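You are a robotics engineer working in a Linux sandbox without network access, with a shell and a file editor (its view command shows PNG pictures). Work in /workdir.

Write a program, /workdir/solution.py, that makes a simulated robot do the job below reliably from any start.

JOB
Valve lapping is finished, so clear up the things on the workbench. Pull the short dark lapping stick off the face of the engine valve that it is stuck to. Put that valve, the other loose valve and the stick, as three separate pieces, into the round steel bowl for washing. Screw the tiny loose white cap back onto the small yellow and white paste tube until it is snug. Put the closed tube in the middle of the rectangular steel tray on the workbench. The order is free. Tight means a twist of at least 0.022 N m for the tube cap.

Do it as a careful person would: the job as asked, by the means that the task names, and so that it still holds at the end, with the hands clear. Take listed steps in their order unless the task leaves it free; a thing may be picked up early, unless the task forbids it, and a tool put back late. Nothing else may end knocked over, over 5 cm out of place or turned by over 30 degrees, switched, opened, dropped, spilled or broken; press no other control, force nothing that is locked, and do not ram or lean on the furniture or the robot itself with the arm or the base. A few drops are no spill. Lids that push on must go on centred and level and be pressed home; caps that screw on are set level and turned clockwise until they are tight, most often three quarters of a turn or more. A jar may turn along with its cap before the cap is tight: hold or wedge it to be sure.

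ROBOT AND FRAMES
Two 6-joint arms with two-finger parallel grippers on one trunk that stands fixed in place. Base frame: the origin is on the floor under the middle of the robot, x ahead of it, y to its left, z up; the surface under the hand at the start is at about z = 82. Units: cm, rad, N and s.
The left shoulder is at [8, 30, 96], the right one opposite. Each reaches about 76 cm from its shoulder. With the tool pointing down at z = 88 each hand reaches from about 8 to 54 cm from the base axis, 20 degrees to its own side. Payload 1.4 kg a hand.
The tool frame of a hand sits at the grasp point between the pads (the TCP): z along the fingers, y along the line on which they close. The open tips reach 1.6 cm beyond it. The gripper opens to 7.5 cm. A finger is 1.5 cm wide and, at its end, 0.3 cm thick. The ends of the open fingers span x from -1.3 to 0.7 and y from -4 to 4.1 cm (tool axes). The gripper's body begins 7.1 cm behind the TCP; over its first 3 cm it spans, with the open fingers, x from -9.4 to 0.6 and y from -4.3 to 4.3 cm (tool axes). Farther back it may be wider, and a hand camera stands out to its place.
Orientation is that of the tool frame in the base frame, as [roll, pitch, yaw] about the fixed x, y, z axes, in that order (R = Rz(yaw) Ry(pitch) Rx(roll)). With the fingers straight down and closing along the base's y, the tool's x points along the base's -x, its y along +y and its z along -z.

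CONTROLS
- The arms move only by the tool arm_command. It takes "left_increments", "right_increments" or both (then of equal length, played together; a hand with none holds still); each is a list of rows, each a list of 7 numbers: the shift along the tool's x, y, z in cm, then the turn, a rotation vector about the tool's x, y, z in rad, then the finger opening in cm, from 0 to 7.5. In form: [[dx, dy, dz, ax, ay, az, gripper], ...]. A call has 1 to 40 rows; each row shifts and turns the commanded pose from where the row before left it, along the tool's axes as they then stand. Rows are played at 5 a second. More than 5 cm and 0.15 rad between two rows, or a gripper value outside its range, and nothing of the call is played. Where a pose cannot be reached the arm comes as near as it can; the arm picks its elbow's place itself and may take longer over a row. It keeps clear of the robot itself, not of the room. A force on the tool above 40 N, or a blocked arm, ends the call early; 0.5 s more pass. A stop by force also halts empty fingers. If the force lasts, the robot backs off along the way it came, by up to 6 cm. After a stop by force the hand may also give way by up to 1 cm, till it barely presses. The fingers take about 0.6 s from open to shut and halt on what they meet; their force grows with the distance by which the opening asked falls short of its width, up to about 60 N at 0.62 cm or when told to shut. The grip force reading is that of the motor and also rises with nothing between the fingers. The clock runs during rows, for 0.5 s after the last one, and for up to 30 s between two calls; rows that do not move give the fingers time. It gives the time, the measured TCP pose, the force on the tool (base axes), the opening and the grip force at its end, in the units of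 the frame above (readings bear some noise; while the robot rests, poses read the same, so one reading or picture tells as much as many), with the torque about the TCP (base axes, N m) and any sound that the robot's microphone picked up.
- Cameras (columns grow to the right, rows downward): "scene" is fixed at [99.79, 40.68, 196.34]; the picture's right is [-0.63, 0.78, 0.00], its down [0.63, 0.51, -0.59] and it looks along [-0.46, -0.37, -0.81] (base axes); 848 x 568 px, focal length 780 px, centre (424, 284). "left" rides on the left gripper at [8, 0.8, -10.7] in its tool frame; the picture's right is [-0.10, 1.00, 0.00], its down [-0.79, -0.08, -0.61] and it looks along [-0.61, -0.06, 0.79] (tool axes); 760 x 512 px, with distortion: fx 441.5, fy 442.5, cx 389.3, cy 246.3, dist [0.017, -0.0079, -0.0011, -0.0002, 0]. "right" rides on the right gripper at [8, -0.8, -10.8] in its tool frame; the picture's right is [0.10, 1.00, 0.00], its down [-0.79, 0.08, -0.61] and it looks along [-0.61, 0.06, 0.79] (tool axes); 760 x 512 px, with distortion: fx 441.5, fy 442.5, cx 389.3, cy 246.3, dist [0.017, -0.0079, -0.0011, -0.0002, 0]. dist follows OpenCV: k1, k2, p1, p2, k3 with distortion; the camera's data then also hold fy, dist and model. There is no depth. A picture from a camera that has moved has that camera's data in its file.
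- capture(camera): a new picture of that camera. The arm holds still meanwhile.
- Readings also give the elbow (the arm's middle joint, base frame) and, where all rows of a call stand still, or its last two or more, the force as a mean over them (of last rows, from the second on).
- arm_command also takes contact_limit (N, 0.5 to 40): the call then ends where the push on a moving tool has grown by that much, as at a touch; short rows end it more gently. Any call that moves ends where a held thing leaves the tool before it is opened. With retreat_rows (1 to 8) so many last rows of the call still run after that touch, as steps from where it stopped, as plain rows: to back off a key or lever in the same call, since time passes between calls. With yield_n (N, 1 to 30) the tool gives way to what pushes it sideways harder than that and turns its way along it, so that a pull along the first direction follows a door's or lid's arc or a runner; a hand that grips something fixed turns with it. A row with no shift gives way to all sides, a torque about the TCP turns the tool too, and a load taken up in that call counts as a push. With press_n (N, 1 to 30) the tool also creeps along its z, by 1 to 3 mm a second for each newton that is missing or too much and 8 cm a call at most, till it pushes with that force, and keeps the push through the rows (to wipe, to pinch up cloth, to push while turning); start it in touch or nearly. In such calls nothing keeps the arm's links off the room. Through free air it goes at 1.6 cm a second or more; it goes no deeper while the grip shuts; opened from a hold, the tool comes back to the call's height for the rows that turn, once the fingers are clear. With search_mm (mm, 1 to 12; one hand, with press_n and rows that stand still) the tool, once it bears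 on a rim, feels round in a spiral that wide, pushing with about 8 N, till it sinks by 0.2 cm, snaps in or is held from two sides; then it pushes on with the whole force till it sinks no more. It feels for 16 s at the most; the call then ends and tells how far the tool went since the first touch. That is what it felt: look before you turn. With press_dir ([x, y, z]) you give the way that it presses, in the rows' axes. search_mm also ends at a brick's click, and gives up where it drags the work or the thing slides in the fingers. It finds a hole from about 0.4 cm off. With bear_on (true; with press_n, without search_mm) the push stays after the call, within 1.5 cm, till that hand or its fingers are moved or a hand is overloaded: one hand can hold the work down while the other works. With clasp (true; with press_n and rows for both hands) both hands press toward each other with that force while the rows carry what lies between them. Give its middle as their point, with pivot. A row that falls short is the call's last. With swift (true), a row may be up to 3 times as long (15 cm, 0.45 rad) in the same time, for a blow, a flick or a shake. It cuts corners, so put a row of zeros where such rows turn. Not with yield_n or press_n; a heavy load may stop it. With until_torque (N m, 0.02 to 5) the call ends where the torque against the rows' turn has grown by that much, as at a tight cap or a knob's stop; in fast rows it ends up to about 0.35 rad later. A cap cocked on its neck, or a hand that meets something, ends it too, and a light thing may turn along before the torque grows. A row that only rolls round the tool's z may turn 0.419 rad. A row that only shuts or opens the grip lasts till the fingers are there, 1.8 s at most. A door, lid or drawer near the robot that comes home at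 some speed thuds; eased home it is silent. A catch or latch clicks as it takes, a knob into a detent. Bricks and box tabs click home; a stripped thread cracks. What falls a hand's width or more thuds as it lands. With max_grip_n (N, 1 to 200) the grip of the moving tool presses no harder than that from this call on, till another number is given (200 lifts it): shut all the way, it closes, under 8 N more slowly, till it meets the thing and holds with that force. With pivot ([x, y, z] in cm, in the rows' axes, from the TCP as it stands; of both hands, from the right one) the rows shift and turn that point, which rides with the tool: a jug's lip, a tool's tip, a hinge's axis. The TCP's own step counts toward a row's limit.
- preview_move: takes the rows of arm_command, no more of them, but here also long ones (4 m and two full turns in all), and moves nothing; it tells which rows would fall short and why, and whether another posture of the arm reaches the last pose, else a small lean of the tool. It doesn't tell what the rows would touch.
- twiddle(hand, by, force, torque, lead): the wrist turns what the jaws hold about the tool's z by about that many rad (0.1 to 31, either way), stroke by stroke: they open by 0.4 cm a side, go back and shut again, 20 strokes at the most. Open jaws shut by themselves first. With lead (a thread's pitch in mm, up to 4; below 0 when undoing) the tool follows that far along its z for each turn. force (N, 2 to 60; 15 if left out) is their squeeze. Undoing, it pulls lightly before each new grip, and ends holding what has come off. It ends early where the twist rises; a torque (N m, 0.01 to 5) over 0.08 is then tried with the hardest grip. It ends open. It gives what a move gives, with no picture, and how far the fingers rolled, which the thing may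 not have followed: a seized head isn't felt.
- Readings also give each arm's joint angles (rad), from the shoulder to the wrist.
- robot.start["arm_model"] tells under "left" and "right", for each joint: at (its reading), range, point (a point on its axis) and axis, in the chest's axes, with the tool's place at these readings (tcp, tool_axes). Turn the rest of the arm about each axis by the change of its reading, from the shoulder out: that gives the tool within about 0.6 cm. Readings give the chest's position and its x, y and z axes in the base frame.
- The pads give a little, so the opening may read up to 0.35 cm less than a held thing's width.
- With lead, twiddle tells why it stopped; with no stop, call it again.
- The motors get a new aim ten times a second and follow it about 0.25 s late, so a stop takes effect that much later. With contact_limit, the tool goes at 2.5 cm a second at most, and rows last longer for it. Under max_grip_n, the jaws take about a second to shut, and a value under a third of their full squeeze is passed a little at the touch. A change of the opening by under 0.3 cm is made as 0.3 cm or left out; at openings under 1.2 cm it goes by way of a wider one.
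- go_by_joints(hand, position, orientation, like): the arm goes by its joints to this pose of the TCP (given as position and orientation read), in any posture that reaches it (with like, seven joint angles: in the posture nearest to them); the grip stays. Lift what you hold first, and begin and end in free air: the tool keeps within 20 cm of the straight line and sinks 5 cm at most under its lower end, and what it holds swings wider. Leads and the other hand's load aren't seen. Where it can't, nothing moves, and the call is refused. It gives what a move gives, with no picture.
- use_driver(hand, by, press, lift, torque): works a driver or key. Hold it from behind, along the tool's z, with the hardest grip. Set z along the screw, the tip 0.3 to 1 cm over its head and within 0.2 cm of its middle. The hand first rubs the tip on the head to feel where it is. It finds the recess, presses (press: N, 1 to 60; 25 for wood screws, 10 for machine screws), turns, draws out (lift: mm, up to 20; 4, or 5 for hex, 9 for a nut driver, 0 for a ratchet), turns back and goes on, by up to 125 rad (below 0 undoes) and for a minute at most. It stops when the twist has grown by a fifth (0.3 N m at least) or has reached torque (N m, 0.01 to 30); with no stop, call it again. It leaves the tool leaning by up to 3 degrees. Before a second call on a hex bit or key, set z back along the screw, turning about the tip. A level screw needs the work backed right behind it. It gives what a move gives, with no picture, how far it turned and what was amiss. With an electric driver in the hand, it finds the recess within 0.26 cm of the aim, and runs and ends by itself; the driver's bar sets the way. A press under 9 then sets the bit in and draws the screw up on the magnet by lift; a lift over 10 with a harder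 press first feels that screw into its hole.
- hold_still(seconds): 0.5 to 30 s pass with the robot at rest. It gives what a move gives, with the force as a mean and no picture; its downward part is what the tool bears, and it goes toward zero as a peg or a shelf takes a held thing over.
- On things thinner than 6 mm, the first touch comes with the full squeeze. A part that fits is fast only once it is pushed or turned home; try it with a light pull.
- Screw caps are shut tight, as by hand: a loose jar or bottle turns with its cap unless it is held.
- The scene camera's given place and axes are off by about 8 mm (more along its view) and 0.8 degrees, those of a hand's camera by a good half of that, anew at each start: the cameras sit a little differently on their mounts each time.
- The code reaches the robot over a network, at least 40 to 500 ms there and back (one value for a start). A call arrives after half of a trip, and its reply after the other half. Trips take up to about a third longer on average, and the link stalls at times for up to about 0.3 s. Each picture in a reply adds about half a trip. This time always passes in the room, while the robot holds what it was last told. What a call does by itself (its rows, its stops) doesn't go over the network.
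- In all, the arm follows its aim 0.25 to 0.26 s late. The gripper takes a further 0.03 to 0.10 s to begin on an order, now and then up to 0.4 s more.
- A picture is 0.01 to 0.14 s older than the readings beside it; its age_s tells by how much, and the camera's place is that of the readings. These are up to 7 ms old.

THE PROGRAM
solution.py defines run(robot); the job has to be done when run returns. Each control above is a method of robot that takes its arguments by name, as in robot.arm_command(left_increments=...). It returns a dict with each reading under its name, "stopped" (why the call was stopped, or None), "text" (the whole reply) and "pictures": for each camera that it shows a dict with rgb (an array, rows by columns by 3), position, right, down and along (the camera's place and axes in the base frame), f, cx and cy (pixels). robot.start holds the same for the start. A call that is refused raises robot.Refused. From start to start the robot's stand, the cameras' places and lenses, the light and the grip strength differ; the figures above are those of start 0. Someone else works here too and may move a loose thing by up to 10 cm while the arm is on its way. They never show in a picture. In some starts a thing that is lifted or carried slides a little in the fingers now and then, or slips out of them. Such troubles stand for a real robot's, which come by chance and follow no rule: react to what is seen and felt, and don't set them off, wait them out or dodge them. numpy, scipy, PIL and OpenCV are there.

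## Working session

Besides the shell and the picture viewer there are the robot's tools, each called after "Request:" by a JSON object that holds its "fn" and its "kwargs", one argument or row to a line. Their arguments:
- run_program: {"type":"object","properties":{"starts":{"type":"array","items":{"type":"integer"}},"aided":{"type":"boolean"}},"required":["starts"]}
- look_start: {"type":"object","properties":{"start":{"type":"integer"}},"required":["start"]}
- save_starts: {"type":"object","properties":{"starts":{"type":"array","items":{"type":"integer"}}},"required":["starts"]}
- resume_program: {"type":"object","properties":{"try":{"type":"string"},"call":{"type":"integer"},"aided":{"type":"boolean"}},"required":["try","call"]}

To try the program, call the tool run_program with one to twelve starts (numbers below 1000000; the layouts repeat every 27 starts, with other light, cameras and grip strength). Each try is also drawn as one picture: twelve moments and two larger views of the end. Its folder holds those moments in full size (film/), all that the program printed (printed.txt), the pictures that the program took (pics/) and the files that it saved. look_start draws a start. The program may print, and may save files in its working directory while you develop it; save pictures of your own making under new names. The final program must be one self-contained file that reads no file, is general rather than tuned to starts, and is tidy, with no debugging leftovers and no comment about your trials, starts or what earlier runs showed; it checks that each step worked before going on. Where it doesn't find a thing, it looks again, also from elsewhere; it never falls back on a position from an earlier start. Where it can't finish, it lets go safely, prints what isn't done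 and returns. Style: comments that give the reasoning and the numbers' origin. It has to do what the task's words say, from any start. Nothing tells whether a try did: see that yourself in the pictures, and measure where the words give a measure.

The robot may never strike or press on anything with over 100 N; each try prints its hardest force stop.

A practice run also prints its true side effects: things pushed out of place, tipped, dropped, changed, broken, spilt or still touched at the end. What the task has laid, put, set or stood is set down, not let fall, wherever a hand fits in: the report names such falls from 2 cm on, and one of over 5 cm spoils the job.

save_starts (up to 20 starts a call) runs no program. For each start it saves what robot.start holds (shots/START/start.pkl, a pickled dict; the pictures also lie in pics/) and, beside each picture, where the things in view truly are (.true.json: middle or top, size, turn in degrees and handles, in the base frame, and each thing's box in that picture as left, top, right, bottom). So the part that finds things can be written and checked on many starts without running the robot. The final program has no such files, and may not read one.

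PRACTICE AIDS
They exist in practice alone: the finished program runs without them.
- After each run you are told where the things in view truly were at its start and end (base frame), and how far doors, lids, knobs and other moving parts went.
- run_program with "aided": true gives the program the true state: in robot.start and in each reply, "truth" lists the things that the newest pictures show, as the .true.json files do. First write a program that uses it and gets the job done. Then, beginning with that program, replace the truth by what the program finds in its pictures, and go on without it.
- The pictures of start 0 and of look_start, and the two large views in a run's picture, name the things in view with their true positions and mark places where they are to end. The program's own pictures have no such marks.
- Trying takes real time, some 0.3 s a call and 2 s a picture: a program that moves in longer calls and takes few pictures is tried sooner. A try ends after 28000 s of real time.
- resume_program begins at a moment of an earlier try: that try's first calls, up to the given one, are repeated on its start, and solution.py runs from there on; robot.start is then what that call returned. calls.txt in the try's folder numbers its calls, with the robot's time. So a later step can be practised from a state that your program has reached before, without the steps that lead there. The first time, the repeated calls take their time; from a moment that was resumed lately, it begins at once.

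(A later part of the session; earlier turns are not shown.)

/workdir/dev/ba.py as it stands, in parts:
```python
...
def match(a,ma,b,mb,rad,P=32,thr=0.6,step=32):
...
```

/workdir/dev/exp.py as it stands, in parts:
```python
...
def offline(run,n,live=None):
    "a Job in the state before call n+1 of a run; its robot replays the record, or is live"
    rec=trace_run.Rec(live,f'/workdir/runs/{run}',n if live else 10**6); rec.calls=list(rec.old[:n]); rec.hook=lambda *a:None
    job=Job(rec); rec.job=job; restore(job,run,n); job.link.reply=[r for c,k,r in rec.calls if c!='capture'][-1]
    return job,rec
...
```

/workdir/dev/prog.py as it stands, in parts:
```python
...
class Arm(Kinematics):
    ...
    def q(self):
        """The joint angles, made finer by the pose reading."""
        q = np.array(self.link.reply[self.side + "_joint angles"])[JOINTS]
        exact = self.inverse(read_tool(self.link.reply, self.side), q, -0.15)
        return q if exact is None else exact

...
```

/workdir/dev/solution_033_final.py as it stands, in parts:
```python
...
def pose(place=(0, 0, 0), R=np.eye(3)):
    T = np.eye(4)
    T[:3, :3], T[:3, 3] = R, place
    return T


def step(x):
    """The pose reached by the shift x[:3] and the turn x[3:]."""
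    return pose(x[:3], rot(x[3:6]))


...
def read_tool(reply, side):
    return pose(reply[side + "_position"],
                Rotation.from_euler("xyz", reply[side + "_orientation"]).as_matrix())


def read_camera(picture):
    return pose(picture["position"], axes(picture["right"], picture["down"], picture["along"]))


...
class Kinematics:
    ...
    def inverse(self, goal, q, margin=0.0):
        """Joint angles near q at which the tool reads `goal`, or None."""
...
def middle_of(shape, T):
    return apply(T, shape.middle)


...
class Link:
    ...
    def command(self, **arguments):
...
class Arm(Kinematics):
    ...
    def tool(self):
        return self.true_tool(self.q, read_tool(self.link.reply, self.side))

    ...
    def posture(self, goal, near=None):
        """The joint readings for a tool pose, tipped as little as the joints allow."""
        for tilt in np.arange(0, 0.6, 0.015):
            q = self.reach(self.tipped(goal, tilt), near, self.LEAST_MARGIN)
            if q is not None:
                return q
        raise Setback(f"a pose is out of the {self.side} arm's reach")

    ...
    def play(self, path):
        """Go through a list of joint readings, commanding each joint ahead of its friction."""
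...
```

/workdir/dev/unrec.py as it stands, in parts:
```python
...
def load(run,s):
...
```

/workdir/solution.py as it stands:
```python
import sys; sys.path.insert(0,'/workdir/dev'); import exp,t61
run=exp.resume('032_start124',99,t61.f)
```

```bash
cd /workdir; cat > dev/t63.py <<'EOF'
import sys; sys.path.insert(0,'/workdir/dev'); from exp import *
np.set_printoptions(precision=3,suppress=True,linewidth=220)
st,c=pickle.load(open(f'/workdir/runs/035_start124/rec.pkl','rb')); job,rec=offline('032_start124',99); L=job.left
for i,(n,k,r) in enumerate(c):
    if i<97: continue
    t=[t for t in r.get('truth',[]) if t['name']=='intake valve']
    T=read_tool(r,'left') if 'left_position' in r else read_camera(r['pictures']['left'])@inv(L.given_mount)
    print(i+1,n[:4],'read',T[:3,3],'z',T[:3,2],t[0]['centre'],t[0]['yaw'],t[0].get('tilt'),t[0]['foot_top_z'],r.get('left_wrist_force',''),r.get('left_ft_torque',''))
print(c[99][2]['text']); print(L.points,L.axes,L.at,L.low,L.high,L.errors,sep='\n')
EOF
python3 dev/t63.py
```

```text
98 arm_ read [37.67  5.92 83.3 ] z [ 0.258  0.003 -0.966] [38.0, 4.1, 82.8] -101.0 82 [80.8, 84.7] [-1.0, -0.4, 2.6] [0.09, 0.03, 0.03]
99 arm_ read [37.81  5.81 85.81] z [ 0.255  0.002 -0.967] [38.2, 4.1, 85.2] -101.0 82 [83.2, 87.1] [2.6, -0.7, -2.6] [-0.02, -0.03, -0.01]
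100 arm_ read [61.72 16.61 92.06] z [ 0.452 -0.246 -0.857] [64.0, 15.4, 96.8] -104.0 105 [94.6, 99.0] [-2.8, -0.1, -0.4] [0.04, 0.09, 0.13]
101 capt read [62.052 16.45  92.468] z [ 0.469 -0.251 -0.847] [64.1, 15.4, 96.9] -104.0 105 [94.7, 99.1]  
102 capt read [62.261 16.459 92.8  ] z [ 0.478 -0.253 -0.841] [64.0, 15.4, 96.5] -104.0 105 [94.3, 98.6]  
103 capt read [62.233 16.471 92.75 ] z [ 0.477 -0.252 -0.842] [63.6, 15.5, 95.7] -104.0 104 [93.6, 97.8]  
104 capt read [62.245 16.47  92.766] z [ 0.477 -0.253 -0.842] [63.3, 15.6, 95.0] -104.0 103 [93.0, 97.1]  
105 hold read [62.1  16.53 92.46] z [ 0.471 -0.25  -0.846] [62.0, 15.9, 92.6] -105.0 99 [90.8, 94.5] [4.9, -2.0, 2.4] [0.03, 0.11, 0.06]
106 capt read [62.093 16.512 92.483] z [ 0.47  -0.251 -0.846] [62.0, 15.9, 92.6] -105.0 99 [90.8, 94.5]  
107 arm_ read [62.09 16.53 92.45] z [ 0.469 -0.25  -0.847] [62.0, 15.9, 92.6] -105.0 99 [90.8, 94.5] [4.2, -1.9, 2.2] [0.04, 0.11, 0.04]
108 capt read [62.092 16.513 92.469] z [ 0.47  -0.251 -0.847] [62.0, 15.9, 92.6] -105.0 99 [90.8, 94.5]  
109 arm_ read [61.9  16.58 91.63] z [ 0.473 -0.25  -0.845] [61.8, 15.9, 91.6] -105.0 99 [89.8, 93.5] [-14.9, 3.3, -4.8] [-0.07, -0.1, 0.02]
110 capt read [61.936 16.504 91.779] z [ 0.476 -0.252 -0.843] [62.0, 15.9, 92.1] -104.0 99 [90.2, 94.0]  
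111 arm_ read [62.13 16.44 92.41] z [ 0.48  -0.252 -0.84 ] [62.2, 15.8, 92.7] -104.0 100 [90.8, 94.6] [1.4, -0.8, 1.0] [-0.02, 0.02, -0.01]
112 capt read [62.135 16.411 92.421] z [ 0.481 -0.253 -0.839] [62.2, 15.8, 92.7] -104.0 100 [90.8, 94.6]  
113 arm_ read [59.36 16.52 92.87] z [ 0.488 -0.247 -0.837] [58.1, 16.3, 90.5] -104.0 96 [88.8, 92.2] [-3.2, 1.1, -2.9] [-0.03, -0.12, -0.04]
114 capt read [59.164 16.535 92.578] z [ 0.481 -0.247 -0.841] [58.0, 16.3, 90.5] -104.0 96 [88.8, 92.2]  
115 arm_ read [61.93 16.72 92.02] z [ 0.461 -0.248 -0.852] [63.5, 15.7, 94.7] -104.0 102 [92.7, 96.7] [-7.4, 1.1, -1.0] [0.02, 0.01, 0.03]
116 capt read [61.862 16.678 91.777] z [ 0.454 -0.248 -0.856] [63.5, 15.7, 94.7] -104.0 102 [92.7, 96.7]  
time: 253.6
left_position: [61.72, 16.61, 92.06]
left_orientation: [-2.997, 0.523, 2.927]
left_wrist_force: [-2.8, -0.1, -0.4]
left_ft_torque: [0.04, 0.09, 0.13]
left_width: 0.35
left_grasp_force: 60.1
left_joint angles: [0.192, 1.019, 0.0, 0.588, 1.014, 1.415, -0.019]
left_elbow: [30.0, 25.3, 109.8]
right_position: [31.01, -30.05, 98.46]
right_orientation: [3.14, 0.098, 3.142]
right_wrist_force: [1.8, 0.4, -0.1]
right_ft_torque: [0.05, 0.02, -0.01]
right_width: 1.54
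right_grasp_force: 0.0
right_joint angles: [-0.002, -0.007, 0.0, 1.801, 1.248, 1.569, -0.002]
right_elbow: [7.8, -30.01, 122.4]
left joints allow a turn about the tool's z of: [2.094, -2.094]
chest position: [0.0, -0.01, 95.99]
chest axes: [[1.0, 0.0, 0.0], [0.0, 1.0, 0.0], [0.0, 0.0, 1.0]]
[[  6.    29.99  91.9 ]
 [  8.    29.98  95.99]
 [ 19.9   29.92 119.56]
 [ 44.28  29.81 113.09]
 [ 48.29  29.79 105.73]
 [ 44.36  29.79 102.16]]
[[ 0.     0.    -1.   ]
 [ 0.005  1.     0.   ]
 [ 0.005  1.     0.   ]
 [ 0.005  1.     0.   ]
 [ 1.    -0.005  0.008]
 [-0.008  0.005  1.   ]]
[ 0.005  0.467  1.603  1.064  1.566 -0.005]
[-2.583 -1.536  0.035 -1.536  0.035 -2.059]
[3.019 2.059 3.054 1.536 3.107 2.059]
[ 0.047  0.018 -0.016 -0.1   -0.004  0.014 -0.292  0.163  0.25   0.001 -0.009 -0.007  0.005 -0.054 -0.257 -0.004  0.001 -0.001]
```

```bash
cd /workdir; cat > dev/t64.py <<'EOF'
import sys; sys.path.insert(0,'/workdir/dev'); from exp import *
np.set_printoptions(precision=2,suppress=True,linewidth=200)
def f(job):
    L=job.left; rec=job.link.robot; old=rec.old; out=open('exp.txt','w')
    def err():
        t=[t for t in job.link.reply['truth'] if t['name']=='intake valve'][0]
        return np.array(t['centre'])-middle_of(L.load,L.tool@L.grip)
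    def watch(tag,n=4):
        s=[err()]
        for k in range(n): job.link.reply=rec.hold_still(seconds=.7); s.append(err())
        s=np.array(s); print(tag,'elbow %.2f'%L.q[2],'dz',s[:,2],'dx',s[:,0],file=out,flush=True)
    aim=L.commanded
    for row in old[100-1][1]['left_increments']: aim=aim@step(np.array(row[:6]))
    job.link.command(**old[100-1][1]); L.commanded=aim
    watch('swing',10); q0=L.q; T=L.tool
    def by(q,per):
        a=L.q; n=int(np.abs(q-a).max()/per)+1; L.play([a+(q-a)*s for s in np.linspace(0,1,n+1)[1:]]); return n
    q1=L.posture(pose([-3,0,0])@T); q0=L.posture(T)
    for per in (.13,.08,.05,.03):
        n=by(q1,per); watch(f'in {per} rows {n}',6); n=by(q0,per); watch(f'out {per} rows {n}',6)
    q2=L.posture(pose([-7,0,0])@T); by(q1,.03); watch('at q1')
    for per in (.13,):
        n=by(q2,per); watch(f'inner in {per} rows {n}'); n=by(q1,per); watch(f'inner out {per} rows {n}')
EOF
printf "import sys; sys.path.insert(0,'/workdir/dev'); import exp,t64\nrun=exp.resume('032_start124',99,t64.f)\n" > solution.py; python3 dev/build.py >/dev/null; printf "import sys; sys.path.insert(0,'/workdir/dev'); import exp,t64\nrun=exp.resume('032_start124',99,t64.f)\n" > solution.py; cat dev/build.py; cat dev/trace_run.py
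```

```text
"python3 dev/build.py [final]  -> solution.py (dev wrapper or the self-contained file)"
import sys,glob,os,time,shutil
os.chdir('/workdir')
text=''.join(''.join(l for l in open(f) if 'BUILD: drop' not in l) for f in sorted(glob.glob('src/[a-z]_*.py')))
if 'final' in sys.argv: open('solution.py','w').write(text)
else:
    open('solution.py','w').write(text+"\n\nimport sys; sys.path.insert(0,'/workdir/dev'); import trace_run\nrun=trace_run.wrap(globals(),%s)\n"%(sys.argv[1] if len(sys.argv)>1 else 'None'))
open('dev/prog.py','w').write(text)
"dev wrapper: records replies, logs steps to log.txt; replay=(run folder, n calls) replays those first"
import pickle,time,functools,traceback,numpy as np,cv2,os,sys
np.set_printoptions(precision=2,suppress=True,linewidth=200)
class Rec:
    def __init__(s,robot,old=None,n=0):
        s.robot=robot; s.Refused=robot.Refused if robot else RuntimeError; s.calls=[]; s.n=n; s.now=0
        s.start,s.old=pickle.load(open(old+'/rec.pkl','rb')) if old else (robot.start,[])
    job=None
    def keep(s):
        j=s.job; nm=lambda x:None if x is None else x.name
        s.__dict__.setdefault('states',{})[len(s.calls)]=j and dict(flags=(j.apart,j.capped,j.link.sounds,{k.name:[x.name for x in v] for k,v in j.stowed.items()},[x.name for x in j.unchecked]),known={k.name:T for k,T in j.known.items()},arms=[{k:(nm(v) if k=='load' else np.copy(v) if isinstance(v,np.ndarray) else v) for k,v in vars(a).items() if k!='link'} for a in j.arms])
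    def __getattr__(s,n):
        def g(**k):
            i=len(s.calls); s.keep()
            if i<s.n:
                if i>=len(s.old): raise SystemExit('end of record')
                if s.old[i][0]!=n or set(s.old[i][1])!=set(k): raise SystemExit(f'replay differs at call {i+1}: {n} {list(k)} vs {s.old[i][0]} {list(s.old[i][1])}')
                r=s.old[i][2]
            else: r=getattr(s.robot,n)(**k)
            s.calls.append((n,k,r)); s.now=r.get('time',s.now); s.hook(n,k,r); return r
        return g
def short(a):
    if hasattr(a,'side'): return a.side
    if hasattr(a,'name'): return a.name
    if isinstance(a,np.ndarray) and a.shape==(4,4): return 'T%s x%s'%(a[:3,3],a[:3,0])
    if isinstance(a,np.ndarray): return str(a) if a.size<8 else '..'
    if isinstance(a,(float,np.floating)): return '%.2f'%a
    if isinstance(a,(tuple,list)): return '('+', '.join(short(b) for b in a)+')' if len(a)<4 else '..'
    if isinstance(a,(int,bool,str,np.bool_,type(None))): return str(a)
    return '.'
def instrument(G,rec,out):
    def log(*a): print('%3d %5.0fs'%(len(rec.calls),rec.now),*a,file=out,flush=True)
    def hook(n,k,r):
        if r.get('stopped'): log('   STOP',r['stopped'])
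        for a,b in r.items():
            if 'reach' in a or a=='heard': log('   !',a,b)
    rec.hook=hook; G['LOG']=log
    def traced(f,name,before,args=True):
        @functools.wraps(f)
        def g(*a,**k):
            txt=' '.join(x for x in (short(b) for b in a) if x not in('.','..')) if args else ''
            if before: log(name,txt)
            n=len(rec.calls); t=time.process_time()
            try: r=f(*a,**k)
            except G['Setback'] as e:
                if not getattr(e,'told',0): log('  SETBACK in',name,e); e.told=1
                raise
            if not before: log('  ',name,txt,'->',short(r),'(%d calls %.1fs)'%(len(rec.calls)-n,time.process_time()-t))
            return r
        return g
    J,A=G['Job'],G['Arm']; init=J.__init__
    def init2(j,robot): init(j,robot); rec.job=j
    J.__init__=init2
    for n,f in list(vars(J).items()):
        if callable(f) and not n.startswith('_') and n not in('other','besides','choose','notice','free_spots','still_holds','over_nozzle','go','park','grasp_for','put_for','vessel_pose','measure','move_cap','shut_on','attempt','note_release','free_hand','stem_grip','leave_cap','measure_loads','cap_depth'): setattr(J,n,traced(f,n,True))
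    for n in('calibrate_mount','calibrate_arms'): G[n]=traced(G[n],n,False,False)
    def after(o,n,fmt):
        f=getattr(o,n) if not isinstance(o,dict) else o[n]
        def g(*a,**k):
            c=len(rec.calls); r=f(*a,**k); log('  ',n,fmt(r,*a,**k),'[%d]'%(len(rec.calls)-c)); return r
        o.__setitem__(n,g) if isinstance(o,dict) else setattr(o,n,g)
    inv,turn_of=G['inv'],G['turn_of']
    after(G,'search',lambda r,sh,*a,**k:'%s %s %.2f'%(sh.name,None if r[0] is None else np.r_[G['place_of'](sh,r[0])[:2],r[0][2,0],G['heading_of'](r[0])] if sh.name=='cap' else G['place_of'](sh,r[0]),r[1]))
    after(A,'settle',lambda r,arm,goal,*a,**k:'%s %s miss %s %s q %s'%(arm.side,goal[:3,3],(arm.tool-goal)[:3,3],np.degrees(turn_of(arm.tool@inv(goal))).round(1),arm.q))
    so=J.shut_on
    def so2(job,arm,sh,T): so(job,arm,sh,T); log('   holds',sh.name,arm.grip[:3,3],arm.grip[:3,0],'tip z %.2f'%G['apply'](arm.tool,G['hand_hull'](arm.width))[:,2].min())
    J.shut_on=so2
    after(A,'fingers',lambda r,arm,*a,**k:'%s w %.2f'%(arm.side,arm.width))
    def tq(job):
        r=job.link.reply; T=job.left.tool; return 'F %s Tz %.3f'%(np.array(r['left_wrist_force'])@T[:3,:3],np.array(r['left_ft_torque'])@T[:3,2])
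    after(J,'move_cap',lambda r,job,a,b:'%.0f>%.0f h %.2f at %s %s'%(np.degrees(a[0]),np.degrees(b[0]),b[1],(inv(job.right.tool@job.right.grip)@job.left.tool@(job.left.grip if job.left.load else job.CAP_GRIP))[:3,3],tq(job)))
    after(G,'on_floor',lambda r,sh,ve,at,v:'%s %s %.2f'%(sh.name,np.r_[G['middle_of'](sh,r[0])-at[:3,3],G['heading_of'](r[0])],r[1]))
    si=J.seen_in; of=G['on_floor']; last=[]
    def of2(*a): last[:]=a; return of(*a)
    G['on_floor']=of2
    def si2(job,ve,sh):
        r=si(job,ve,sh)
        if last: log('   (negative test)'); of(G['FREED_VALVE'] if ve.name=='bowl' else sh,*last[1:])
        return r
    J.seen_in=si2
    def ms(r,job,things,*a,**k):
        o=[]
        for (sh,_,_,arm),T,f in zip(things,*r):
            g=inv(arm.tool)@T; o.append('%s in %s %s x%s fit %.2f'%(sh.name,arm.side,g[:3,3],g[:3,0].round(3),f))
        if len(things)==2:
            k=int(things[0][0].name=='cap'); D=inv(r[0][k])@r[0][1-k]; o.append('cap on tube %s tilt %.1f'%(D[:3,3].round(3),np.degrees(np.arccos(min(1,D[0,0])))))
        return ' | '.join(o)+' e %s'%job.right.offset
    after(J,'measure',ms)
def wrap(G,replay):
    inner=G['run']
    def run(robot):
        rec=Rec(robot,*(replay or ())); out=open('log.txt','w'); instrument(G,rec,out); import faults; faults.install(G)
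        try: inner(rec)
        except Exception: print(traceback.format_exc().splitlines()[-1]); print(traceback.format_exc(),file=out)
        finally: pickle.dump((rec.start,rec.calls),open('rec.pkl','wb')); rec.keep(); pickle.dump(rec.states,open('states.pkl','wb')); out.close()
    return run
if __name__=='__main__':
    import prog
    rec=Rec(None,sys.argv[1],10**6); instrument(vars(prog),rec,sys.stdout)
    try: prog.run(rec)
    finally: rec.keep(); os.path.exists(sys.argv[1]+'/states.pkl') or pickle.dump(rec.states,open(sys.argv[1]+'/states.pkl','wb'))
```

Request:
{"fn": "resume_program", "kwargs": {
  "try": "032_start124",
  "call": 99,
  "aided": true
}}

```text
start 124: the program ran to its end; ended at 365 s after 82 calls; force stops 0; side effects: crate intake valve is still touched; picture: runs/036_start124/film.png
truly, at the start (base frame, cm): intake valve middle [51.9, 5.4, 83.5], turned -90.0 degrees; steel wash bowl middle [63.0, 18.0, 85.0], turned -90.0 degrees; exhaust valve middle [47.9, 15.2, 82.6], turned 148.0 degrees; lapping stick middle [45.9, 8.2, 82.9], turned -90.0 degrees; valve paste tube middle [45.0, -16.1, 82.9], turned 90.0 degrees; small steel tray middle [61.0, -22.0, 84.0], turned -90.0 degrees; wire brush middle [42.4, -48.6, 82.8], turned -90.0 degrees; tube cap middle [45.0, 0.0, 82.4], turned -90.0 degrees; paint brush middle [65.0, -48.0, 82.7], turned -70.0 degrees; cotton rag middle [67.8, 57.6, 82.1], its own corners [[57.0, 68.3, 82.2], [57.1, 46.7, 82.2], [78.9, 46.8, 82.1], [78.5, 68.8, 82.2]], 98% lying open
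truly, at the end (base frame, cm): intake valve middle [59.6, 15.6, 92.9], turned -105.0 degrees; steel wash bowl middle [63.0, 18.0, 85.0], turned -90.0 degrees; exhaust valve middle [64.4, 20.0, 83.0], turned 57.0 degrees; lapping stick middle [63.8, 18.0, 83.2], turned -96.0 degrees; valve paste tube middle [45.0, -16.1, 82.9], turned 90.0 degrees; small steel tray middle [61.0, -22.0, 84.0], turned -90.0 degrees; tube cap middle [45.0, 0.0, 82.4], turned -90.0 degrees; wire brush middle [42.4, -48.6, 82.8], turned -90.0 degrees; left workbench drawer middle [49.7, 26.7, 67.0], slid to 0.0 (shut 0.0, open 32.0); cylinder head middle [83.4, -0.5, 86.5], turned 180.0 degrees; right workbench drawer middle [49.7, -31.8, 67.0], slid to 0.0 (shut 0.0, open 32.0); paint brush middle [65.0, -48.0, 82.7], turned -70.0 degrees
truly, parts that move: left workbench drawer slides from 0 (shut) to 320 (open) mm: 0 at the start, 0 to 0 on the way, 0 at the end; right workbench drawer slides from 0 (shut) to 320 (open) mm: 0 at the start, 0 to 0 on the way, 0 at the end
```

```bash
cd /workdir; cat runs/036_start124/exp.txt; cat runs/036_start124/log.txt | tail; cat runs/036_start124/printed.txt
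```

```text
swing elbow 0.57 dz [ 4.77 -0.1  -0.34 -0.33 -0.32 -0.31 -0.3  -0.39 -0.37 -0.36 -0.35] dx [ 0.46 -2.06 -2.23 -2.23 -2.22 -2.22 -2.22 -2.21 -2.2  -2.2  -2.2 ]
in 0.13 rows 4 elbow 0.99 dz [-4.16 -0.09 -0.07 -0.08  0.02  0.   -0.01] dx [-4.3  -1.6  -1.54 -1.54 -1.55 -1.56 -1.56]
out 0.13 rows 3 elbow 0.63 dz [ 2.7  -0.17 -0.26 -0.25 -0.24 -0.23 -0.22] dx [-0.44 -1.97 -1.97 -2.07 -2.06 -2.07 -2.07]
in 0.08 rows 5 elbow 1.01 dz [-2.18 -0.07 -0.01 -0.03 -0.06 -0.08 -0.  ] dx [-3.01 -1.52 -1.53 -1.54 -1.55 -1.56 -1.56]
out 0.08 rows 5 elbow 0.62 dz [ 2.17 -0.21 -0.2  -0.19 -0.28 -0.27 -0.25] dx [-0.73 -2.07 -2.06 -2.06 -2.06 -2.05 -2.05]
in 0.05 rows 8 elbow 1.00 dz [-0.4  -0.02 -0.05 -0.07 -0.03 -0.05 -0.07] dx [-1.69 -1.55 -1.56 -1.56 -1.57 -1.58 -1.59]
out 0.05 rows 7 elbow 0.64 dz [ 0.42 -0.16 -0.24 -0.23 -0.21 -0.18 -0.17] dx [-1.52 -1.98 -1.98 -1.98 -1.98 -1.97 -1.97]
in 0.03 rows 12 elbow 0.98 dz [-0.01 -0.   -0.   -0.01 -0.01 -0.02 -0.02] dx [-1.51 -1.5  -1.49 -1.49 -1.49 -1.48 -1.48]
out 0.03 rows 11 elbow 0.62 dz [ 0.   -0.21 -0.3  -0.28 -0.25 -0.24 -0.2 ] dx [-1.85 -1.96 -1.95 -2.05 -2.05 -2.05 -2.08]
at q1 elbow 0.98 dz [-0.07 -0.07 -0.07 -0.08 -0.08] dx [-1.48 -1.47 -1.47 -1.46 -1.46]
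inner in 0.13 rows 3 elbow 1.30 dz [-0.06 -0.03 -0.03 -0.03 -0.03] dx [-1.38 -1.37 -1.36 -1.35 -1.35]
inner out 0.13 rows 3 elbow 0.97 dz [-0.03 -0.04 -0.03 -0.03 -0.02] dx [-1.56 -1.56 -1.56 -1.56 -1.56]
```

```bash
cd /workdir
python3 dev/build.py; tail -3 solution.py
```

```text
import sys; sys.path.insert(0,'/workdir/dev'); import trace_run
run=trace_run.wrap(globals(),None)
```

Request:
{"fn": "run_program", "kwargs": {
  "starts": [541],
  "aided": true
}}

```text
start 541: the program ran to its end; ended at 548 s after 224 calls; force stops 0; side effects: none; picture: runs/037_start541/film.png
truly, at the start (base frame, cm): intake valve middle [51.9, 5.4, 83.5], turned -90.0 degrees; steel wash bowl middle [63.0, 18.0, 85.0], turned -90.0 degrees; exhaust valve middle [47.9, 15.2, 82.6], turned 148.0 degrees; lapping stick middle [45.9, 8.2, 82.9], turned -90.0 degrees; valve paste tube middle [45.0, -16.1, 82.9], turned 90.0 degrees; small steel tray middle [61.0, -22.0, 84.0], turned -90.0 degrees; wire brush middle [42.4, -48.6, 82.8], turned -90.0 degrees; tube cap middle [45.0, 0.0, 82.4], turned -90.0 degrees; paint brush middle [65.0, -48.0, 82.7], turned -70.0 degrees; cotton rag middle [67.8, 57.6, 82.1], its own corners [[57.0, 68.3, 82.2], [57.1, 46.7, 82.2], [78.9, 46.8, 82.1], [78.5, 68.8, 82.2]], 98% lying open
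truly, at the end (base frame, cm): intake valve middle [62.5, 15.8, 83.1], turned -112.0 degrees; steel wash bowl middle [63.0, 18.0, 85.0], turned -90.0 degrees; exhaust valve middle [63.1, 20.1, 83.1], turned -114.0 degrees; lapping stick middle [63.2, 18.4, 83.2], turned -103.0 degrees; valve paste tube middle [60.9, -21.9, 83.1], turned 121.0 degrees; small steel tray middle [61.0, -22.0, 84.0], turned -90.0 degrees; wire brush middle [42.4, -48.6, 82.8], turned -90.0 degrees; tube cap middle [62.0, -24.7, 83.2], turned 17.0 degrees; right workbench drawer middle [49.7, -31.8, 67.0], slid to 0.0 (shut 0.0, open 32.0); left workbench drawer middle [49.7, 26.7, 67.0], slid to 0.0 (shut 0.0, open 32.0); paint brush middle [65.0, -48.0, 82.7], turned -70.0 degrees
truly, parts that move: left workbench drawer slides from 0 (shut) to 320 (open) mm: 0 at the start, 0 to 0 on the way, 0 at the end; right workbench drawer slides from 0 (shut) to 320 (open) mm: 0 at the start, 0 to 0 on the way, 0 at the end
The job is done.
```

```bash
cd /workdir; grep -n -E "put_into|set_down|settle|bowl|!|STOP|SETBACK" runs/037_start541/log.txt | cut -c1-220 | head -70; ls runs/033_start541; sed -n 95,175p runs/033_start541/calls.txt | tr '\n' ';'; cat runs/033_start541/printed.txt
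```

```text
5: 26    62s    search bowl [61.27 19.9   0.  ] 0.96 [0]
11: 26    62s stow left loose valve bowl 2.20
14: 29   102s    settle left [45.88 15.78 86.3 ] miss [-0.06  0.    0.06] [ 0.1 -0.3  0.1] q [ 0.35  0.58  1.51  0.82  1.24 -1.23] [1]
18: 33   108s put_into left bowl 2.20
19: 35   113s    search bowl [62.27 19.97  0.  ] 0.72 [0]
20: 35   113s set_down left T[63.36 21.59 84.97] x[-0.86  0.34 -0.39] 8.35
21: 39   119s    settle left [63.36 21.59 85.97] miss [-0.14 -0.18 -0.08] [-0.3 -2.1 -0.2] q [ 0.26  1.12  0.62  0.81  1.8  -0.15] [4]
23: 43   125s seen_in bowl loose valve
25: 45   131s    search bowl [61.45 20.12  0.  ] 0.87 [0]
32: 48   150s    settle left [44.36  9.34 86.29] miss [0.08 0.09 0.13] [-0.  -0.1 -0.1] q [0.53 0.54 1.59 0.55 1.58 0.08] [1]
37: 54   161s    settle left [36.11  0.74 87.11] miss [-0.02  0.07  0.01] [ 0.1  0.  -0. ] q [ 0.52  0.33  2.22 -0.27  0.99  0.83] [1]
39: 56   166s    settle right [41.39 -2.01 88.25] miss [-0.07 -0.02  0.02] [-0.  -0.1  0.3] q [0.33 0.65 1.63 0.46 0.77 0.57] [1]
41: 59   169s    settle right [41.4  -0.16 86.62] miss [0.03 0.02 0.09] [-0.1 -0.2  0.2] q [0.38 0.68 1.65 0.37 0.79 0.64] [1]
43: 62   172s    settle right [41.41 -0.1  86.59] miss [-0.11 -0.05 -0.01] [ 0.2  0.1 -0.2] q [0.38 0.69 1.64 0.37 0.79 0.64] [1]
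47: 64   175s    ! heard pop
51: 69   187s set_down right T[37.33  6.4  83.86] x[-0.81  0.55  0.2 ] 4.50
52: 70   188s    settle right [37.33  6.4  84.86] miss [ 0.11 -0.   -0.1 ] [ 0.2 -0.1 -0.2] q [0.67 1.06 0.82 1.31 1.37 1.34] [1]
54: 74   194s stow left stick bowl 0.00
56: 74   194s put_into left bowl 0.00
57: 77   202s    search bowl [72.08 19.87  0.  ] 0.22 [0]
58: 77   202s find bowl
60: 79   206s    search bowl [61.57 20.06  0.  ] 0.87 [0]
61: 81   210s    search bowl [62.2  19.61  0.  ] 0.83 [0]
62: 81   210s set_down left T[62.37 19.3  85.02] x[-0.86  0.34 -0.39] 8.35
63: 85   217s    settle left [62.37 19.3  86.02] miss [-0.17  0.06  0.01] [-0.3 -1.3  0.1] q [ 0.3   1.12  0.62  0.84  1.82 -0.1 ] [4]
65: 89   223s seen_in bowl stick
67: 91   230s    search bowl [61.38 20.1   0.  ] 0.88 [0]
72: 91   230s stow left freed valve bowl -2.20
75: 94   248s    settle left [37.87  5.84 86.27] miss [ 0.06 -0.04  0.02] [-0.3 -0.4  0. ] q [0.68 0.41 1.79 0.47 1.58 0.08] [1]
79: 98   254s put_into left bowl -2.20
80:100   258s    search bowl [ 68.91 -26.21   0.  ] 0.56 [0]
81:100   258s find bowl
83:102   262s    search bowl [61.43 20.17  0.  ] 0.93 [0]
84:104   265s    search bowl [61.94 19.61  0.  ] 0.86 [0]
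85:104   265s set_down left T[60.79 17.76 84.9 ] x[-0.86  0.34 -0.39] 8.35
86:106   269s    settle left [60.79 17.76 85.9 ] miss [-0.08  0.09  0.05] [-0.1 -1.  -0. ] q [ 0.25  1.08  0.65  0.88  1.5  -0.15] [2]
88:110   275s seen_in bowl freed valve
90:112   282s    search bowl [61.37 20.1   0.  ] 0.86 [0]
100:122   310s    settle left [43.62  0.94 86.18] miss [ 0.27 -0.14 -0.38] [-1.4 -1.7  0.1] q [ 0.74  1.1   0.61  1.27  1.56 -0.54] [8]
106:130   331s    settle right [ 43.86 -16.22  86.16] miss [ 0.02  0.07 -0.04] [ 0.3  0.  -0.1] q [ 0.41  0.67  1.4   1.05  1.58 -0.94] [1]
110:136   346s    settle right [34.77  1.69 94.11] miss [ 0.08  0.03 -0.06] [-0.3 -0.1  0. ] q [0.39 0.79 1.49 1.09 0.41 1.35] [1]
112:139   353s    settle left [33.08  4.58 98.36] miss [-0.02  0.01  0.14] [0.3 0.5 0.1] q [ 0.76  0.23  1.54  0.93  1.45 -0.2 ] [2]
114:143   357s    settle left [33.53  3.81 97.4 ] miss [ 0.06  0.06 -0.08] [0.4 0.3 0.2] q [ 0.78  0.26  1.53  0.9   1.48 -0.19] [2]
117:149   364s    settle left [33.43  3.47 97.18] miss [ 0.03  0.01 -0.  ] [ 0.1  0.1 -0.1] q [0.69 0.25 1.58 0.87 1.44 0.58] [3]
126:157   382s    settle left [33.54  3.78 98.51] miss [ 0.01 -0.06  0.11] [-0.  -0.1 -0.2] q [ 0.78  0.28  1.46  0.96  1.47 -0.2 ] [1]
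131:161   388s    settle left [33.95  3.6  97.03] miss [-0.04 -0.08  0.05] [0.1 0.1 0.1] q [0.68 0.28 1.55 0.89 1.43 0.58] [1]
138:167   404s    settle left [33.74  4.01 98.19] miss [-0.03  0.03  0.08] [0.1 0.1 0.1] q [ 0.77  0.27  1.48  0.94  1.46 -0.21] [1]
143:172   411s    settle left [34.04  3.46 96.81] miss [-0.02  0.08  0.07] [ 0.1 -0.1 -0. ] q [0.67 0.28 1.55 0.89 1.43 0.57] [2]
150:178   426s    settle left [33.77  3.88 98.21] miss [ 0.07 -0.06  0.05] [ 0.   0.1 -0.1] q [ 0.77  0.28  1.47  0.95  1.46 -0.21] [1]
155:182   433s    settle left [34.1   3.37 96.58] miss [ 0.05 -0.1   0.02] [-0.2 -0.1  0. ] q [0.67 0.29 1.56 0.87 1.42 0.57] [1]
162:188   448s    settle left [33.83  3.84 98.21] miss [-0.01 -0.04 -0.02] [ 0.1 -0.1 -0.1] q [ 0.77  0.29  1.46  0.96  1.46 -0.21] [1]
167:192   454s    settle left [34.05  3.5  96.46] miss [ 0.12  0.02 -0.08] [ 0.1 -0.1  0.1] q [0.66 0.26 1.61 0.82 1.41 0.57] [1]
174:198   469s    settle left [33.73  4.06 98.05] miss [ 0.05 -0.02  0.03] [ 0.1 -0.2 -0.1] q [ 0.77  0.24  1.53  0.89  1.45 -0.21] [1]
179:202   476s    settle left [34.11  3.43 96.4 ] miss [0.01 0.1  0.06] [-0.1 -0.3  0.1] q [0.66 0.25 1.62 0.81 1.41 0.57] [1]
186:208   491s    settle left [33.85  3.97 98.04] miss [-0.11 -0.06  0.01] [ 0.4  0.1 -0.1] q [ 0.77  0.25  1.52  0.9   1.45 -0.21] [1]
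191:212   497s put_into right tray 0.00
193:216   513s set_down right T[ 60.8  -21.69  84.77] x[ 0.4  -0.92  0.  ] 6.45
194:217   516s    settle right [ 60.8  -21.69  85.77] miss [ 0.13  0.25 -0.03] [ 0.3 -0.1  0.2] q [ 0.2   1.13  0.61  1.24  1.55 -1.71] [1]
calls.txt
film
film.png
pics
printed.txt
solution.py
95 233.8 s arm_command;96 234.8 s arm_command;97 235.8 s arm_command;98 237.5 s arm_command;99 238.7 s arm_command;100 239.8 s arm_command;101 241.8 s arm_command;102 248.4 s arm_command;103 248.8 s capture;104 261.2 s arm_command;105 261.4 s capture;106 264.8 s arm_command;107 265.0 s capture;108 268.6 s arm_command;109 270.4 s arm_command;110 270.6 s capture;111 272.6 s arm_command;112 274.2 s arm_command;113 278.4 s arm_command;114 278.9 s capture;115 281.8 s arm_command;116 282.1 s capture;117 285.1 s arm_command;118 285.4 s capture;119 288.1 s arm_command;120 288.3 s capture;121 291.1 s arm_command;122 292.1 s arm_command;123 293.1 s arm_command;124 294.2 s arm_command;125 295.3 s arm_command;126 296.3 s arm_command;127 297.3 s arm_command;128 298.6 s arm_command;129 300.3 s arm_command;130 302.2 s arm_command;131 303.4 s arm_command;132 305.9 s arm_command;133 313.1 s arm_command;134 313.4 s capture;135 329.8 s arm_command;136 330.7 s arm_command;137 331.0 s capture;138 334.8 s arm_command;139 335.1 s capture;140 338.7 s arm_command;141 339.0 s capture;142 342.3 s arm_command;143 342.6 s capture;144 346.7 s arm_command;145 346.9 s capture;146 349.5 s arm_command;147 351.1 s arm_command;148 352.6 s arm_command;149 353.9 s arm_command;150 355.3 s arm_command;151 356.7 s arm_command;152 358.1 s arm_command;153 359.6 s arm_command;154 361.3 s arm_command;155 361.6 s capture;156 365.5 s arm_command;157 366.9 s arm_command;158 368.2 s arm_command;159 370.3 s arm_command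;160 370.6 s capture;161 375.3 s arm_command;162 375.7 s capture;163 381.5 s arm_command;164 381.8 s capture;165 384.5 s arm_command;166 385.9 s arm_command;167 387.5 s arm_command;168 389.0 s arm_command;169 390.4 s arm_command;170 391.8 s arm_command;171 393.2 s arm_command;172 394.6 s arm_command;173 396.6 s arm_command;174 396.9 s capture;175 400.1 s arm_command;Setback: the left hand missed the cap.
Setback: the left hand missed the cap.
Setback: the left hand missed the cap.
Setback: the left hand missed the cap.
Setback: the left hand missed the cap.
Not done: the cap tight on the tube; the closed tube in the middle of the tray.
```

```bash
cd /workdir; sed -n 94,106p runs/037_start541/log.txt | cut -c1-200; cat > dev/t65.py <<'EOF'
import sys; sys.path.insert(0,'/workdir/dev'); from exp import *
np.set_printoptions(precision=3,suppress=True,linewidth=220)
run=sys.argv[1]; a,b=map(int,sys.argv[2:4]); side=int(sys.argv[4]) if len(sys.argv)>4 else 0
st,c=pickle.load(open(f'/workdir/runs/{run}/rec.pkl','rb')); S=pickle.load(open(f'/workdir/runs/{run}/states.pkl','rb'))
job,rec=offline(run,a); L=job.arms[side]
for i in range(a,b):
    n,k,r=c[i]
    if n!='arm_command' or L.side+'_increments' not in k: print(i+1,n); continue
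    job.link.reply=r; cmd=S[i+1]['arms'][side]['commanded']; q=L.q; qc=L.inverse(cmd,q,-.3)
    print(i+1,len(k[L.side+'_increments']),'q',q,'cmd-q',(qc-q) if qc is not None else None,'d',(cmd-read_tool(r,L.side))[:3,3].round(2),'sag',S[i+1]['arms'][side]['sag'],r[L.side+'_wrist_force'],[x for x in r if 'reach' in x])
EOF
python3 dev/t65.py 037_start541 111 127; python3 dev/t65.py 037_start541 33 44;
```

```text
112   282s    (negative test)
112   282s    on_floor freed valve [-0.58 -0.2   1.22 -0.07] 0.15 [0]
112   282s close_tube 
112   282s take_cap 
112   282s take left cap
114   300s    search cap [43.62  0.94  1.    0.  ] 0.82 [0]
122   310s    settle left [43.62  0.94 86.18] miss [ 0.27 -0.14 -0.38] [-1.4 -1.7  0.1] q [ 0.74  1.1   0.61  1.27  1.56 -0.54] [8]
124   312s outlined cap (.)
125   316s    fingers left w 1.40 [1]
125   316s    holds cap [-0.65  0.    2.06] [-0.01  0.01 -1.  ] tip z 82.44
126   317s take right tube
129   326s    search tube [ 44.19 -13.84  -1.71] 0.76 [0]
130   331s    settle right [ 43.86 -16.22  86.16] miss [ 0.02  0.07 -0.04] [ 0.3  0.  -0.1] q [ 0.41  0.67  1.4   1.05  1.58 -0.94] [1]
112 capture
113 40 q [ 0.74   0.878  0.869  1.161  1.572 -0.541] cmd-q [ 0.004  0.011 -0.012  0.01   0.001 -0.005] d [-0.1  -0.1  -0.19] sag [ 0.001  0.005 -0.017  0.01   0.001  0.001] [-2.9, 3.1, -1.4] []
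114 capture
115 3 q [ 0.745  1.087  0.619  1.273  1.558 -0.537] cmd-q [ 0.002  0.024 -0.031  0.03  -0.004  0.003] d [-0.35  0.07 -0.4 ] sag [ 0.001  0.007 -0.019  0.015  0.002  0.001] [-11.4, 11.4, 1.3] []
116 1 q [ 0.741  1.092  0.639  1.267  1.562 -0.539] cmd-q [-0.001  0.021 -0.052  0.044  0.002 -0.004] d [-0.03  0.17  0.3 ] sag [ 0.001  0.008 -0.026  0.02   0.001  0.001] [-7.9, 7.4, -2.6] []
117 1 q [ 0.745  1.094  0.611  1.268  1.561 -0.538] cmd-q [ 0.002  0.013 -0.032  0.05  -0.005 -0.001] d [-0.61  0.29  0.16] sag [ 0.001  0.008 -0.025  0.026  0.001  0.   ] [5.2, -3.1, 1.3] []
118 1 q [ 0.74   1.086  0.631  1.264  1.561 -0.538] cmd-q [-0.     0.018 -0.043  0.059 -0.003 -0.003] d [-0.5   0.43  0.23] sag [ 0.001  0.01  -0.03   0.03   0.001  0.   ] [-11.3, 9.7, -3.1] []
119 1 q [ 0.744  1.091  0.614  1.26   1.558 -0.54 ] cmd-q [ 0.003  0.024 -0.039  0.067 -0.001 -0.001] d [-0.86  0.57 -0.21] sag [ 0.001  0.011 -0.03   0.03   0.001  0.   ] [2.6, -1.4, -0.5] []
120 1 q [ 0.741  1.099  0.617  1.272  1.559 -0.541] cmd-q [-0.001  0.012 -0.039  0.055  0.003  0.003] d [-0.39  0.48  0.43] sag [ 0.001  0.009 -0.03   0.03   0.001  0.001] [-2.4, 3.4, 0.2] []
121 1 q [ 0.745  1.082  0.622  1.263  1.56  -0.537] cmd-q [ 0.002  0.012 -0.046  0.064  0.002  0.002] d [-0.56  0.39  0.59] sag [ 0.001  0.012 -0.03   0.03   0.001  0.   ] [-9.4, 8.9, -3.2] []
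122 1 q [ 0.741  1.1    0.614  1.273  1.559 -0.54 ] cmd-q [-0.001  0.018 -0.039  0.054  0.    -0.003] d [-0.42  0.5   0.1 ] sag [ 0.001  0.011 -0.03   0.03   0.001  0.   ] [5.4, -5.8, -0.3] []
123 5 q [ 0.745  1.122  0.643  1.249  1.559 -0.539] cmd-q [ 0.001 -0.008  0.003  0.001 -0.     0.   ] d [-0.05 -0.05  0.32] sag [ 0.001  0.011 -0.03   0.03   0.001  0.   ] [2.7, -2.6, 0.6] []
124 capture
125 2 q [ 0.745  1.11   0.669  1.236  1.558 -0.539] cmd-q [ 0.001  0.005 -0.024  0.014  0.001  0.   ] d [ 0.08 -0.14  0.37] sag [ 0.001  0.011 -0.03   0.03   0.001  0.   ] [7.6, -5.6, 1.4] []
126 4 q [ 0.745  1.06   0.67   1.271  1.559 -0.54 ] cmd-q [ 0.002 -0.005 -0.024  0.012  0.004  0.003] d [ 0.17 -0.23  0.84] sag [ 0.001  0.011 -0.03   0.03   0.001  0.   ] [10.1, -8.7, 0.4] []
127 18 q [0.033 0.416 1.774 0.843 1.568 0.004] cmd-q [-0.004 -0.01  -0.     0.002 -0.002  0.001] d [0.07 0.09 0.34] sag [ 0.001  0.011 -0.03   0.03   0.001  0.   ] [6.6, 0.1, -0.4] []
34 19 q [ 0.265  0.962  0.663  0.869  1.802 -0.147] cmd-q [-0.004  0.022 -0.05   0.026  0.01   0.008] d [0.27 0.3  0.27] sag [-0.    -0.002 -0.003  0.002 -0.001 -0.001] [-12.8, 2.7, -3.7] []
35 capture
36 5 q [ 0.256  1.107  0.669  0.772  1.788 -0.149] cmd-q [-0.002  0.015 -0.03   0.019  0.003  0.002] d [ 0.1   0.14 -0.  ] sag [ 0.    -0.001 -0.011  0.008  0.002 -0.   ] [-0.9, 0.2, 1.1] []
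37 1 q [ 0.26   1.098  0.642  0.798  1.798 -0.145] cmd-q [ 0.001  0.024 -0.026  0.013  0.01   0.003] d [ 0.04  0.06 -0.59] sag [-0.     0.003 -0.013  0.008  0.002 -0.001] [-14.0, 4.2, -1.6] []
38 1 q [ 0.256  1.14   0.605  0.806  1.796 -0.148] cmd-q [-0.002 -0.013  0.009 -0.008  0.006 -0.002] d [0.13 0.19 0.55] sag [ 0.    -0.004 -0.006  0.005  0.003 -0.   ] [13.9, -3.7, 0.7] []
39 1 q [ 0.261  1.119  0.621  0.81   1.797 -0.147] cmd-q [ 0.    -0.023  0.014 -0.016  0.009  0.004] d [0.25 0.03 1.05] sag [-0.001 -0.006 -0.003  0.002  0.003 -0.   ] [4.1, -0.6, -2.4] []
40 3 q [ 0.256  1.12   0.645  0.794  1.797 -0.145] cmd-q [-0.002  0.028 -0.043  0.018  0.004 -0.   ] d [ 0.24  0.16 -0.3 ] sag [-0.001 -0.006 -0.003  0.002  0.003 -0.   ] [-12.3, 2.2, -2.1] []
41 2 q [ 0.256  1.132  0.62   0.801  1.797 -0.144] cmd-q [-0.003  0.016 -0.018  0.011  0.004 -0.001] d [ 0.01  0.23 -0.41] sag [-0.001 -0.006 -0.003  0.002  0.003 -0.   ] [-12.5, 3.6, -1.3] []
42 2 q [ 0.261  1.108  0.623  0.812  1.798 -0.151] cmd-q [ 0.    -0.001 -0.025  0.016  0.006  0.   ] d [0.17 0.05 0.81] sag [-0.001 -0.006 -0.003  0.002  0.003 -0.   ] [3.4, 0.1, -1.9] []
43 5 q [ 0.26   0.957  0.646  0.827  1.809 -0.147] cmd-q [ 0.001 -0.012  0.01  -0.005  0.008  0.002] d [-0.05  0.09  0.44] sag [-0.001 -0.006 -0.003  0.002  0.003 -0.   ] [11.5, -2.9, 1.9] []
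44 29 q [0.176 0.729 0.928 1.066 1.543 1.92 ] cmd-q [-0.003 -0.01  -0.009  0.007 -0.004  0.005] d [0.01 0.11 0.81] sag [-0.001 -0.006 -0.003  0.002  0.003 -0.   ] [8.5, -1.8, 2.9] []
```

```bash
cd /workdir; cat > dev/t66.py <<'EOF'
import sys,glob,re,pickle,numpy as np
for d in sorted(glob.glob(f'/workdir/runs/{sys.argv[1]}_start*')):
    st,c=pickle.load(open(d+'/rec.pkl','rb')); steps={}
    for l in open(d+'/log.txt'):
        m=re.match(r'\s*(\d+)\s+\d+s (\w+) ?([a-z ]*)',l)
        if m: steps[int(m[1])]=(m[2]+' '+m[3]).strip()
    out={}
    for i,(n,k,r) in enumerate(c):
        for s in('left','right'):
            if s+'_increments' in k:
                e=r[s+'_joint angles'][3]
                if e<.8: j=max(x for x in steps if x<=i); out[j,steps[j],s[0]]=min(out.get((j,steps[j],s[0]),9),e)
    n=int(d.split('start')[1]); print(n,'L',n%27%5,'; '.join(f'{j} {t} {s} {e:.2f}' for (j,t,s),e in out.items()))
EOF
python3 dev/t66.py 032
```

```text
120 L 2 33 put_into left bowl l 0.64; 35 set_down left l 0.62; 67 lay_on_bench right r 0.71; 69 set_down right r 0.63; 74 put_into left bowl l 0.62; 77 set_down left l 0.61; 93 put_into left bowl l 0.63; 95 set_down left l 0.62; 102 take left cap l 0.72; 205 put_into right tray r 0.68; 208 set_down right r 0.66
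121 L 3 33 put_into left bowl l 0.67; 35 set_down left l 0.68; 68 set_down right r 0.76; 73 put_into left bowl l 0.58; 76 set_down left l 0.61; 90 put_into left bowl l 0.62; 92 set_down left l 0.64; 192 put_into right tray r 0.66; 195 set_down right r 0.63
122 L 4 33 put_into left bowl l 0.65; 35 set_down left l 0.61; 72 lay_on_bench right r 0.75; 74 set_down right r 0.73; 79 put_into left bowl l 0.63; 82 set_down left l 0.59; 99 put_into left bowl l 0.63; 101 set_down left l 0.60; 108 take left cap l 0.67; 113 outlined cap l 0.65; 212 put_into right tray r 0.64; 216 set_down right r 0.62
123 L 0 33 put_into left bowl l 0.63; 35 set_down left l 0.61; 91 put_into left bowl l 0.63; 94 set_down left l 0.63; 112 put_into left bowl l 0.66; 114 set_down left l 0.63; 121 take left cap l 0.68; 230 put_into right tray r 0.68; 233 set_down right r 0.66
124 L 1 33 put_into left bowl l 0.65; 35 set_down left l 0.68; 68 lay_on_bench right r 0.72; 70 set_down right r 0.63; 75 put_into left bowl l 0.66; 78 look_at l 0.57; 82 set_down left l 0.61; 99 put_into left bowl l 0.60; 101 look_at l 0.67; 105 set_down left l 0.64; 112 take left cap l 0.66; 119 outlined cap l 0.72; 210 put_into right tray r 0.68; 214 set_down right r 0.62; 220 look_at r 0.71
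125 L 2 33 put_into left bowl l 0.62; 35 set_down left l 0.62; 72 lay_on_bench right r 0.74; 74 set_down right r 0.73; 79 put_into left bowl l 0.69; 82 set_down left l 0.65; 96 put_into left bowl l 0.61; 98 set_down left l 0.62; 196 put_into right tray r 0.64; 200 set_down right r 0.61; 205 look_at r 0.76
126 L 3 33 put_into left bowl l 0.65; 35 set_down left l 0.67; 70 lay_on_bench right r 0.66; 72 set_down right r 0.64; 79 put_into left bowl l 0.66; 82 set_down left l 0.63; 100 put_into left bowl l 0.63; 102 set_down left l 0.63; 206 put_into right tray r 0.59; 209 set_down right r 0.68
127 L 4 33 put_into left bowl l 0.62; 35 set_down left l 0.61; 68 lay_on_bench right r 0.79; 70 set_down right r 0.79; 75 put_into left bowl l 0.66; 78 set_down left l 0.68; 94 put_into left bowl l 0.60; 96 set_down left l 0.61; 103 take left cap l 0.67; 109 outlined cap l 0.64; 201 put_into right tray r 0.65; 205 set_down right r 0.64; 213 look_at r 0.78
128 L 0 33 put_into left bowl l 0.67; 35 set_down left l 0.67; 67 lay_on_bench right r 0.74; 69 set_down right r 0.67; 75 put_into left bowl l 0.66; 78 set_down left l 0.62; 96 put_into left bowl l 0.64; 98 set_down left l 0.61; 105 take left cap l 0.79; 110 outlined cap l 0.79; 197 put_into right tray r 0.67; 200 set_down right r 0.62
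129 L 1 33 put_into left bowl l 0.61; 35 set_down left l 0.60; 41 look_at l 0.75; 76 lay_on_bench right r 0.69; 78 set_down right r 0.67; 83 put_into left bowl l 0.68; 86 set_down left l 0.62; 91 look_at l 0.73; 102 put_into left bowl l 0.69; 104 set_down left l 0.65; 109 look_at l 0.74; 111 take left cap l 0.76; 117 outlined cap l 0.76; 208 put_into right tray r 0.64; 211 set_down right r 0.61
```

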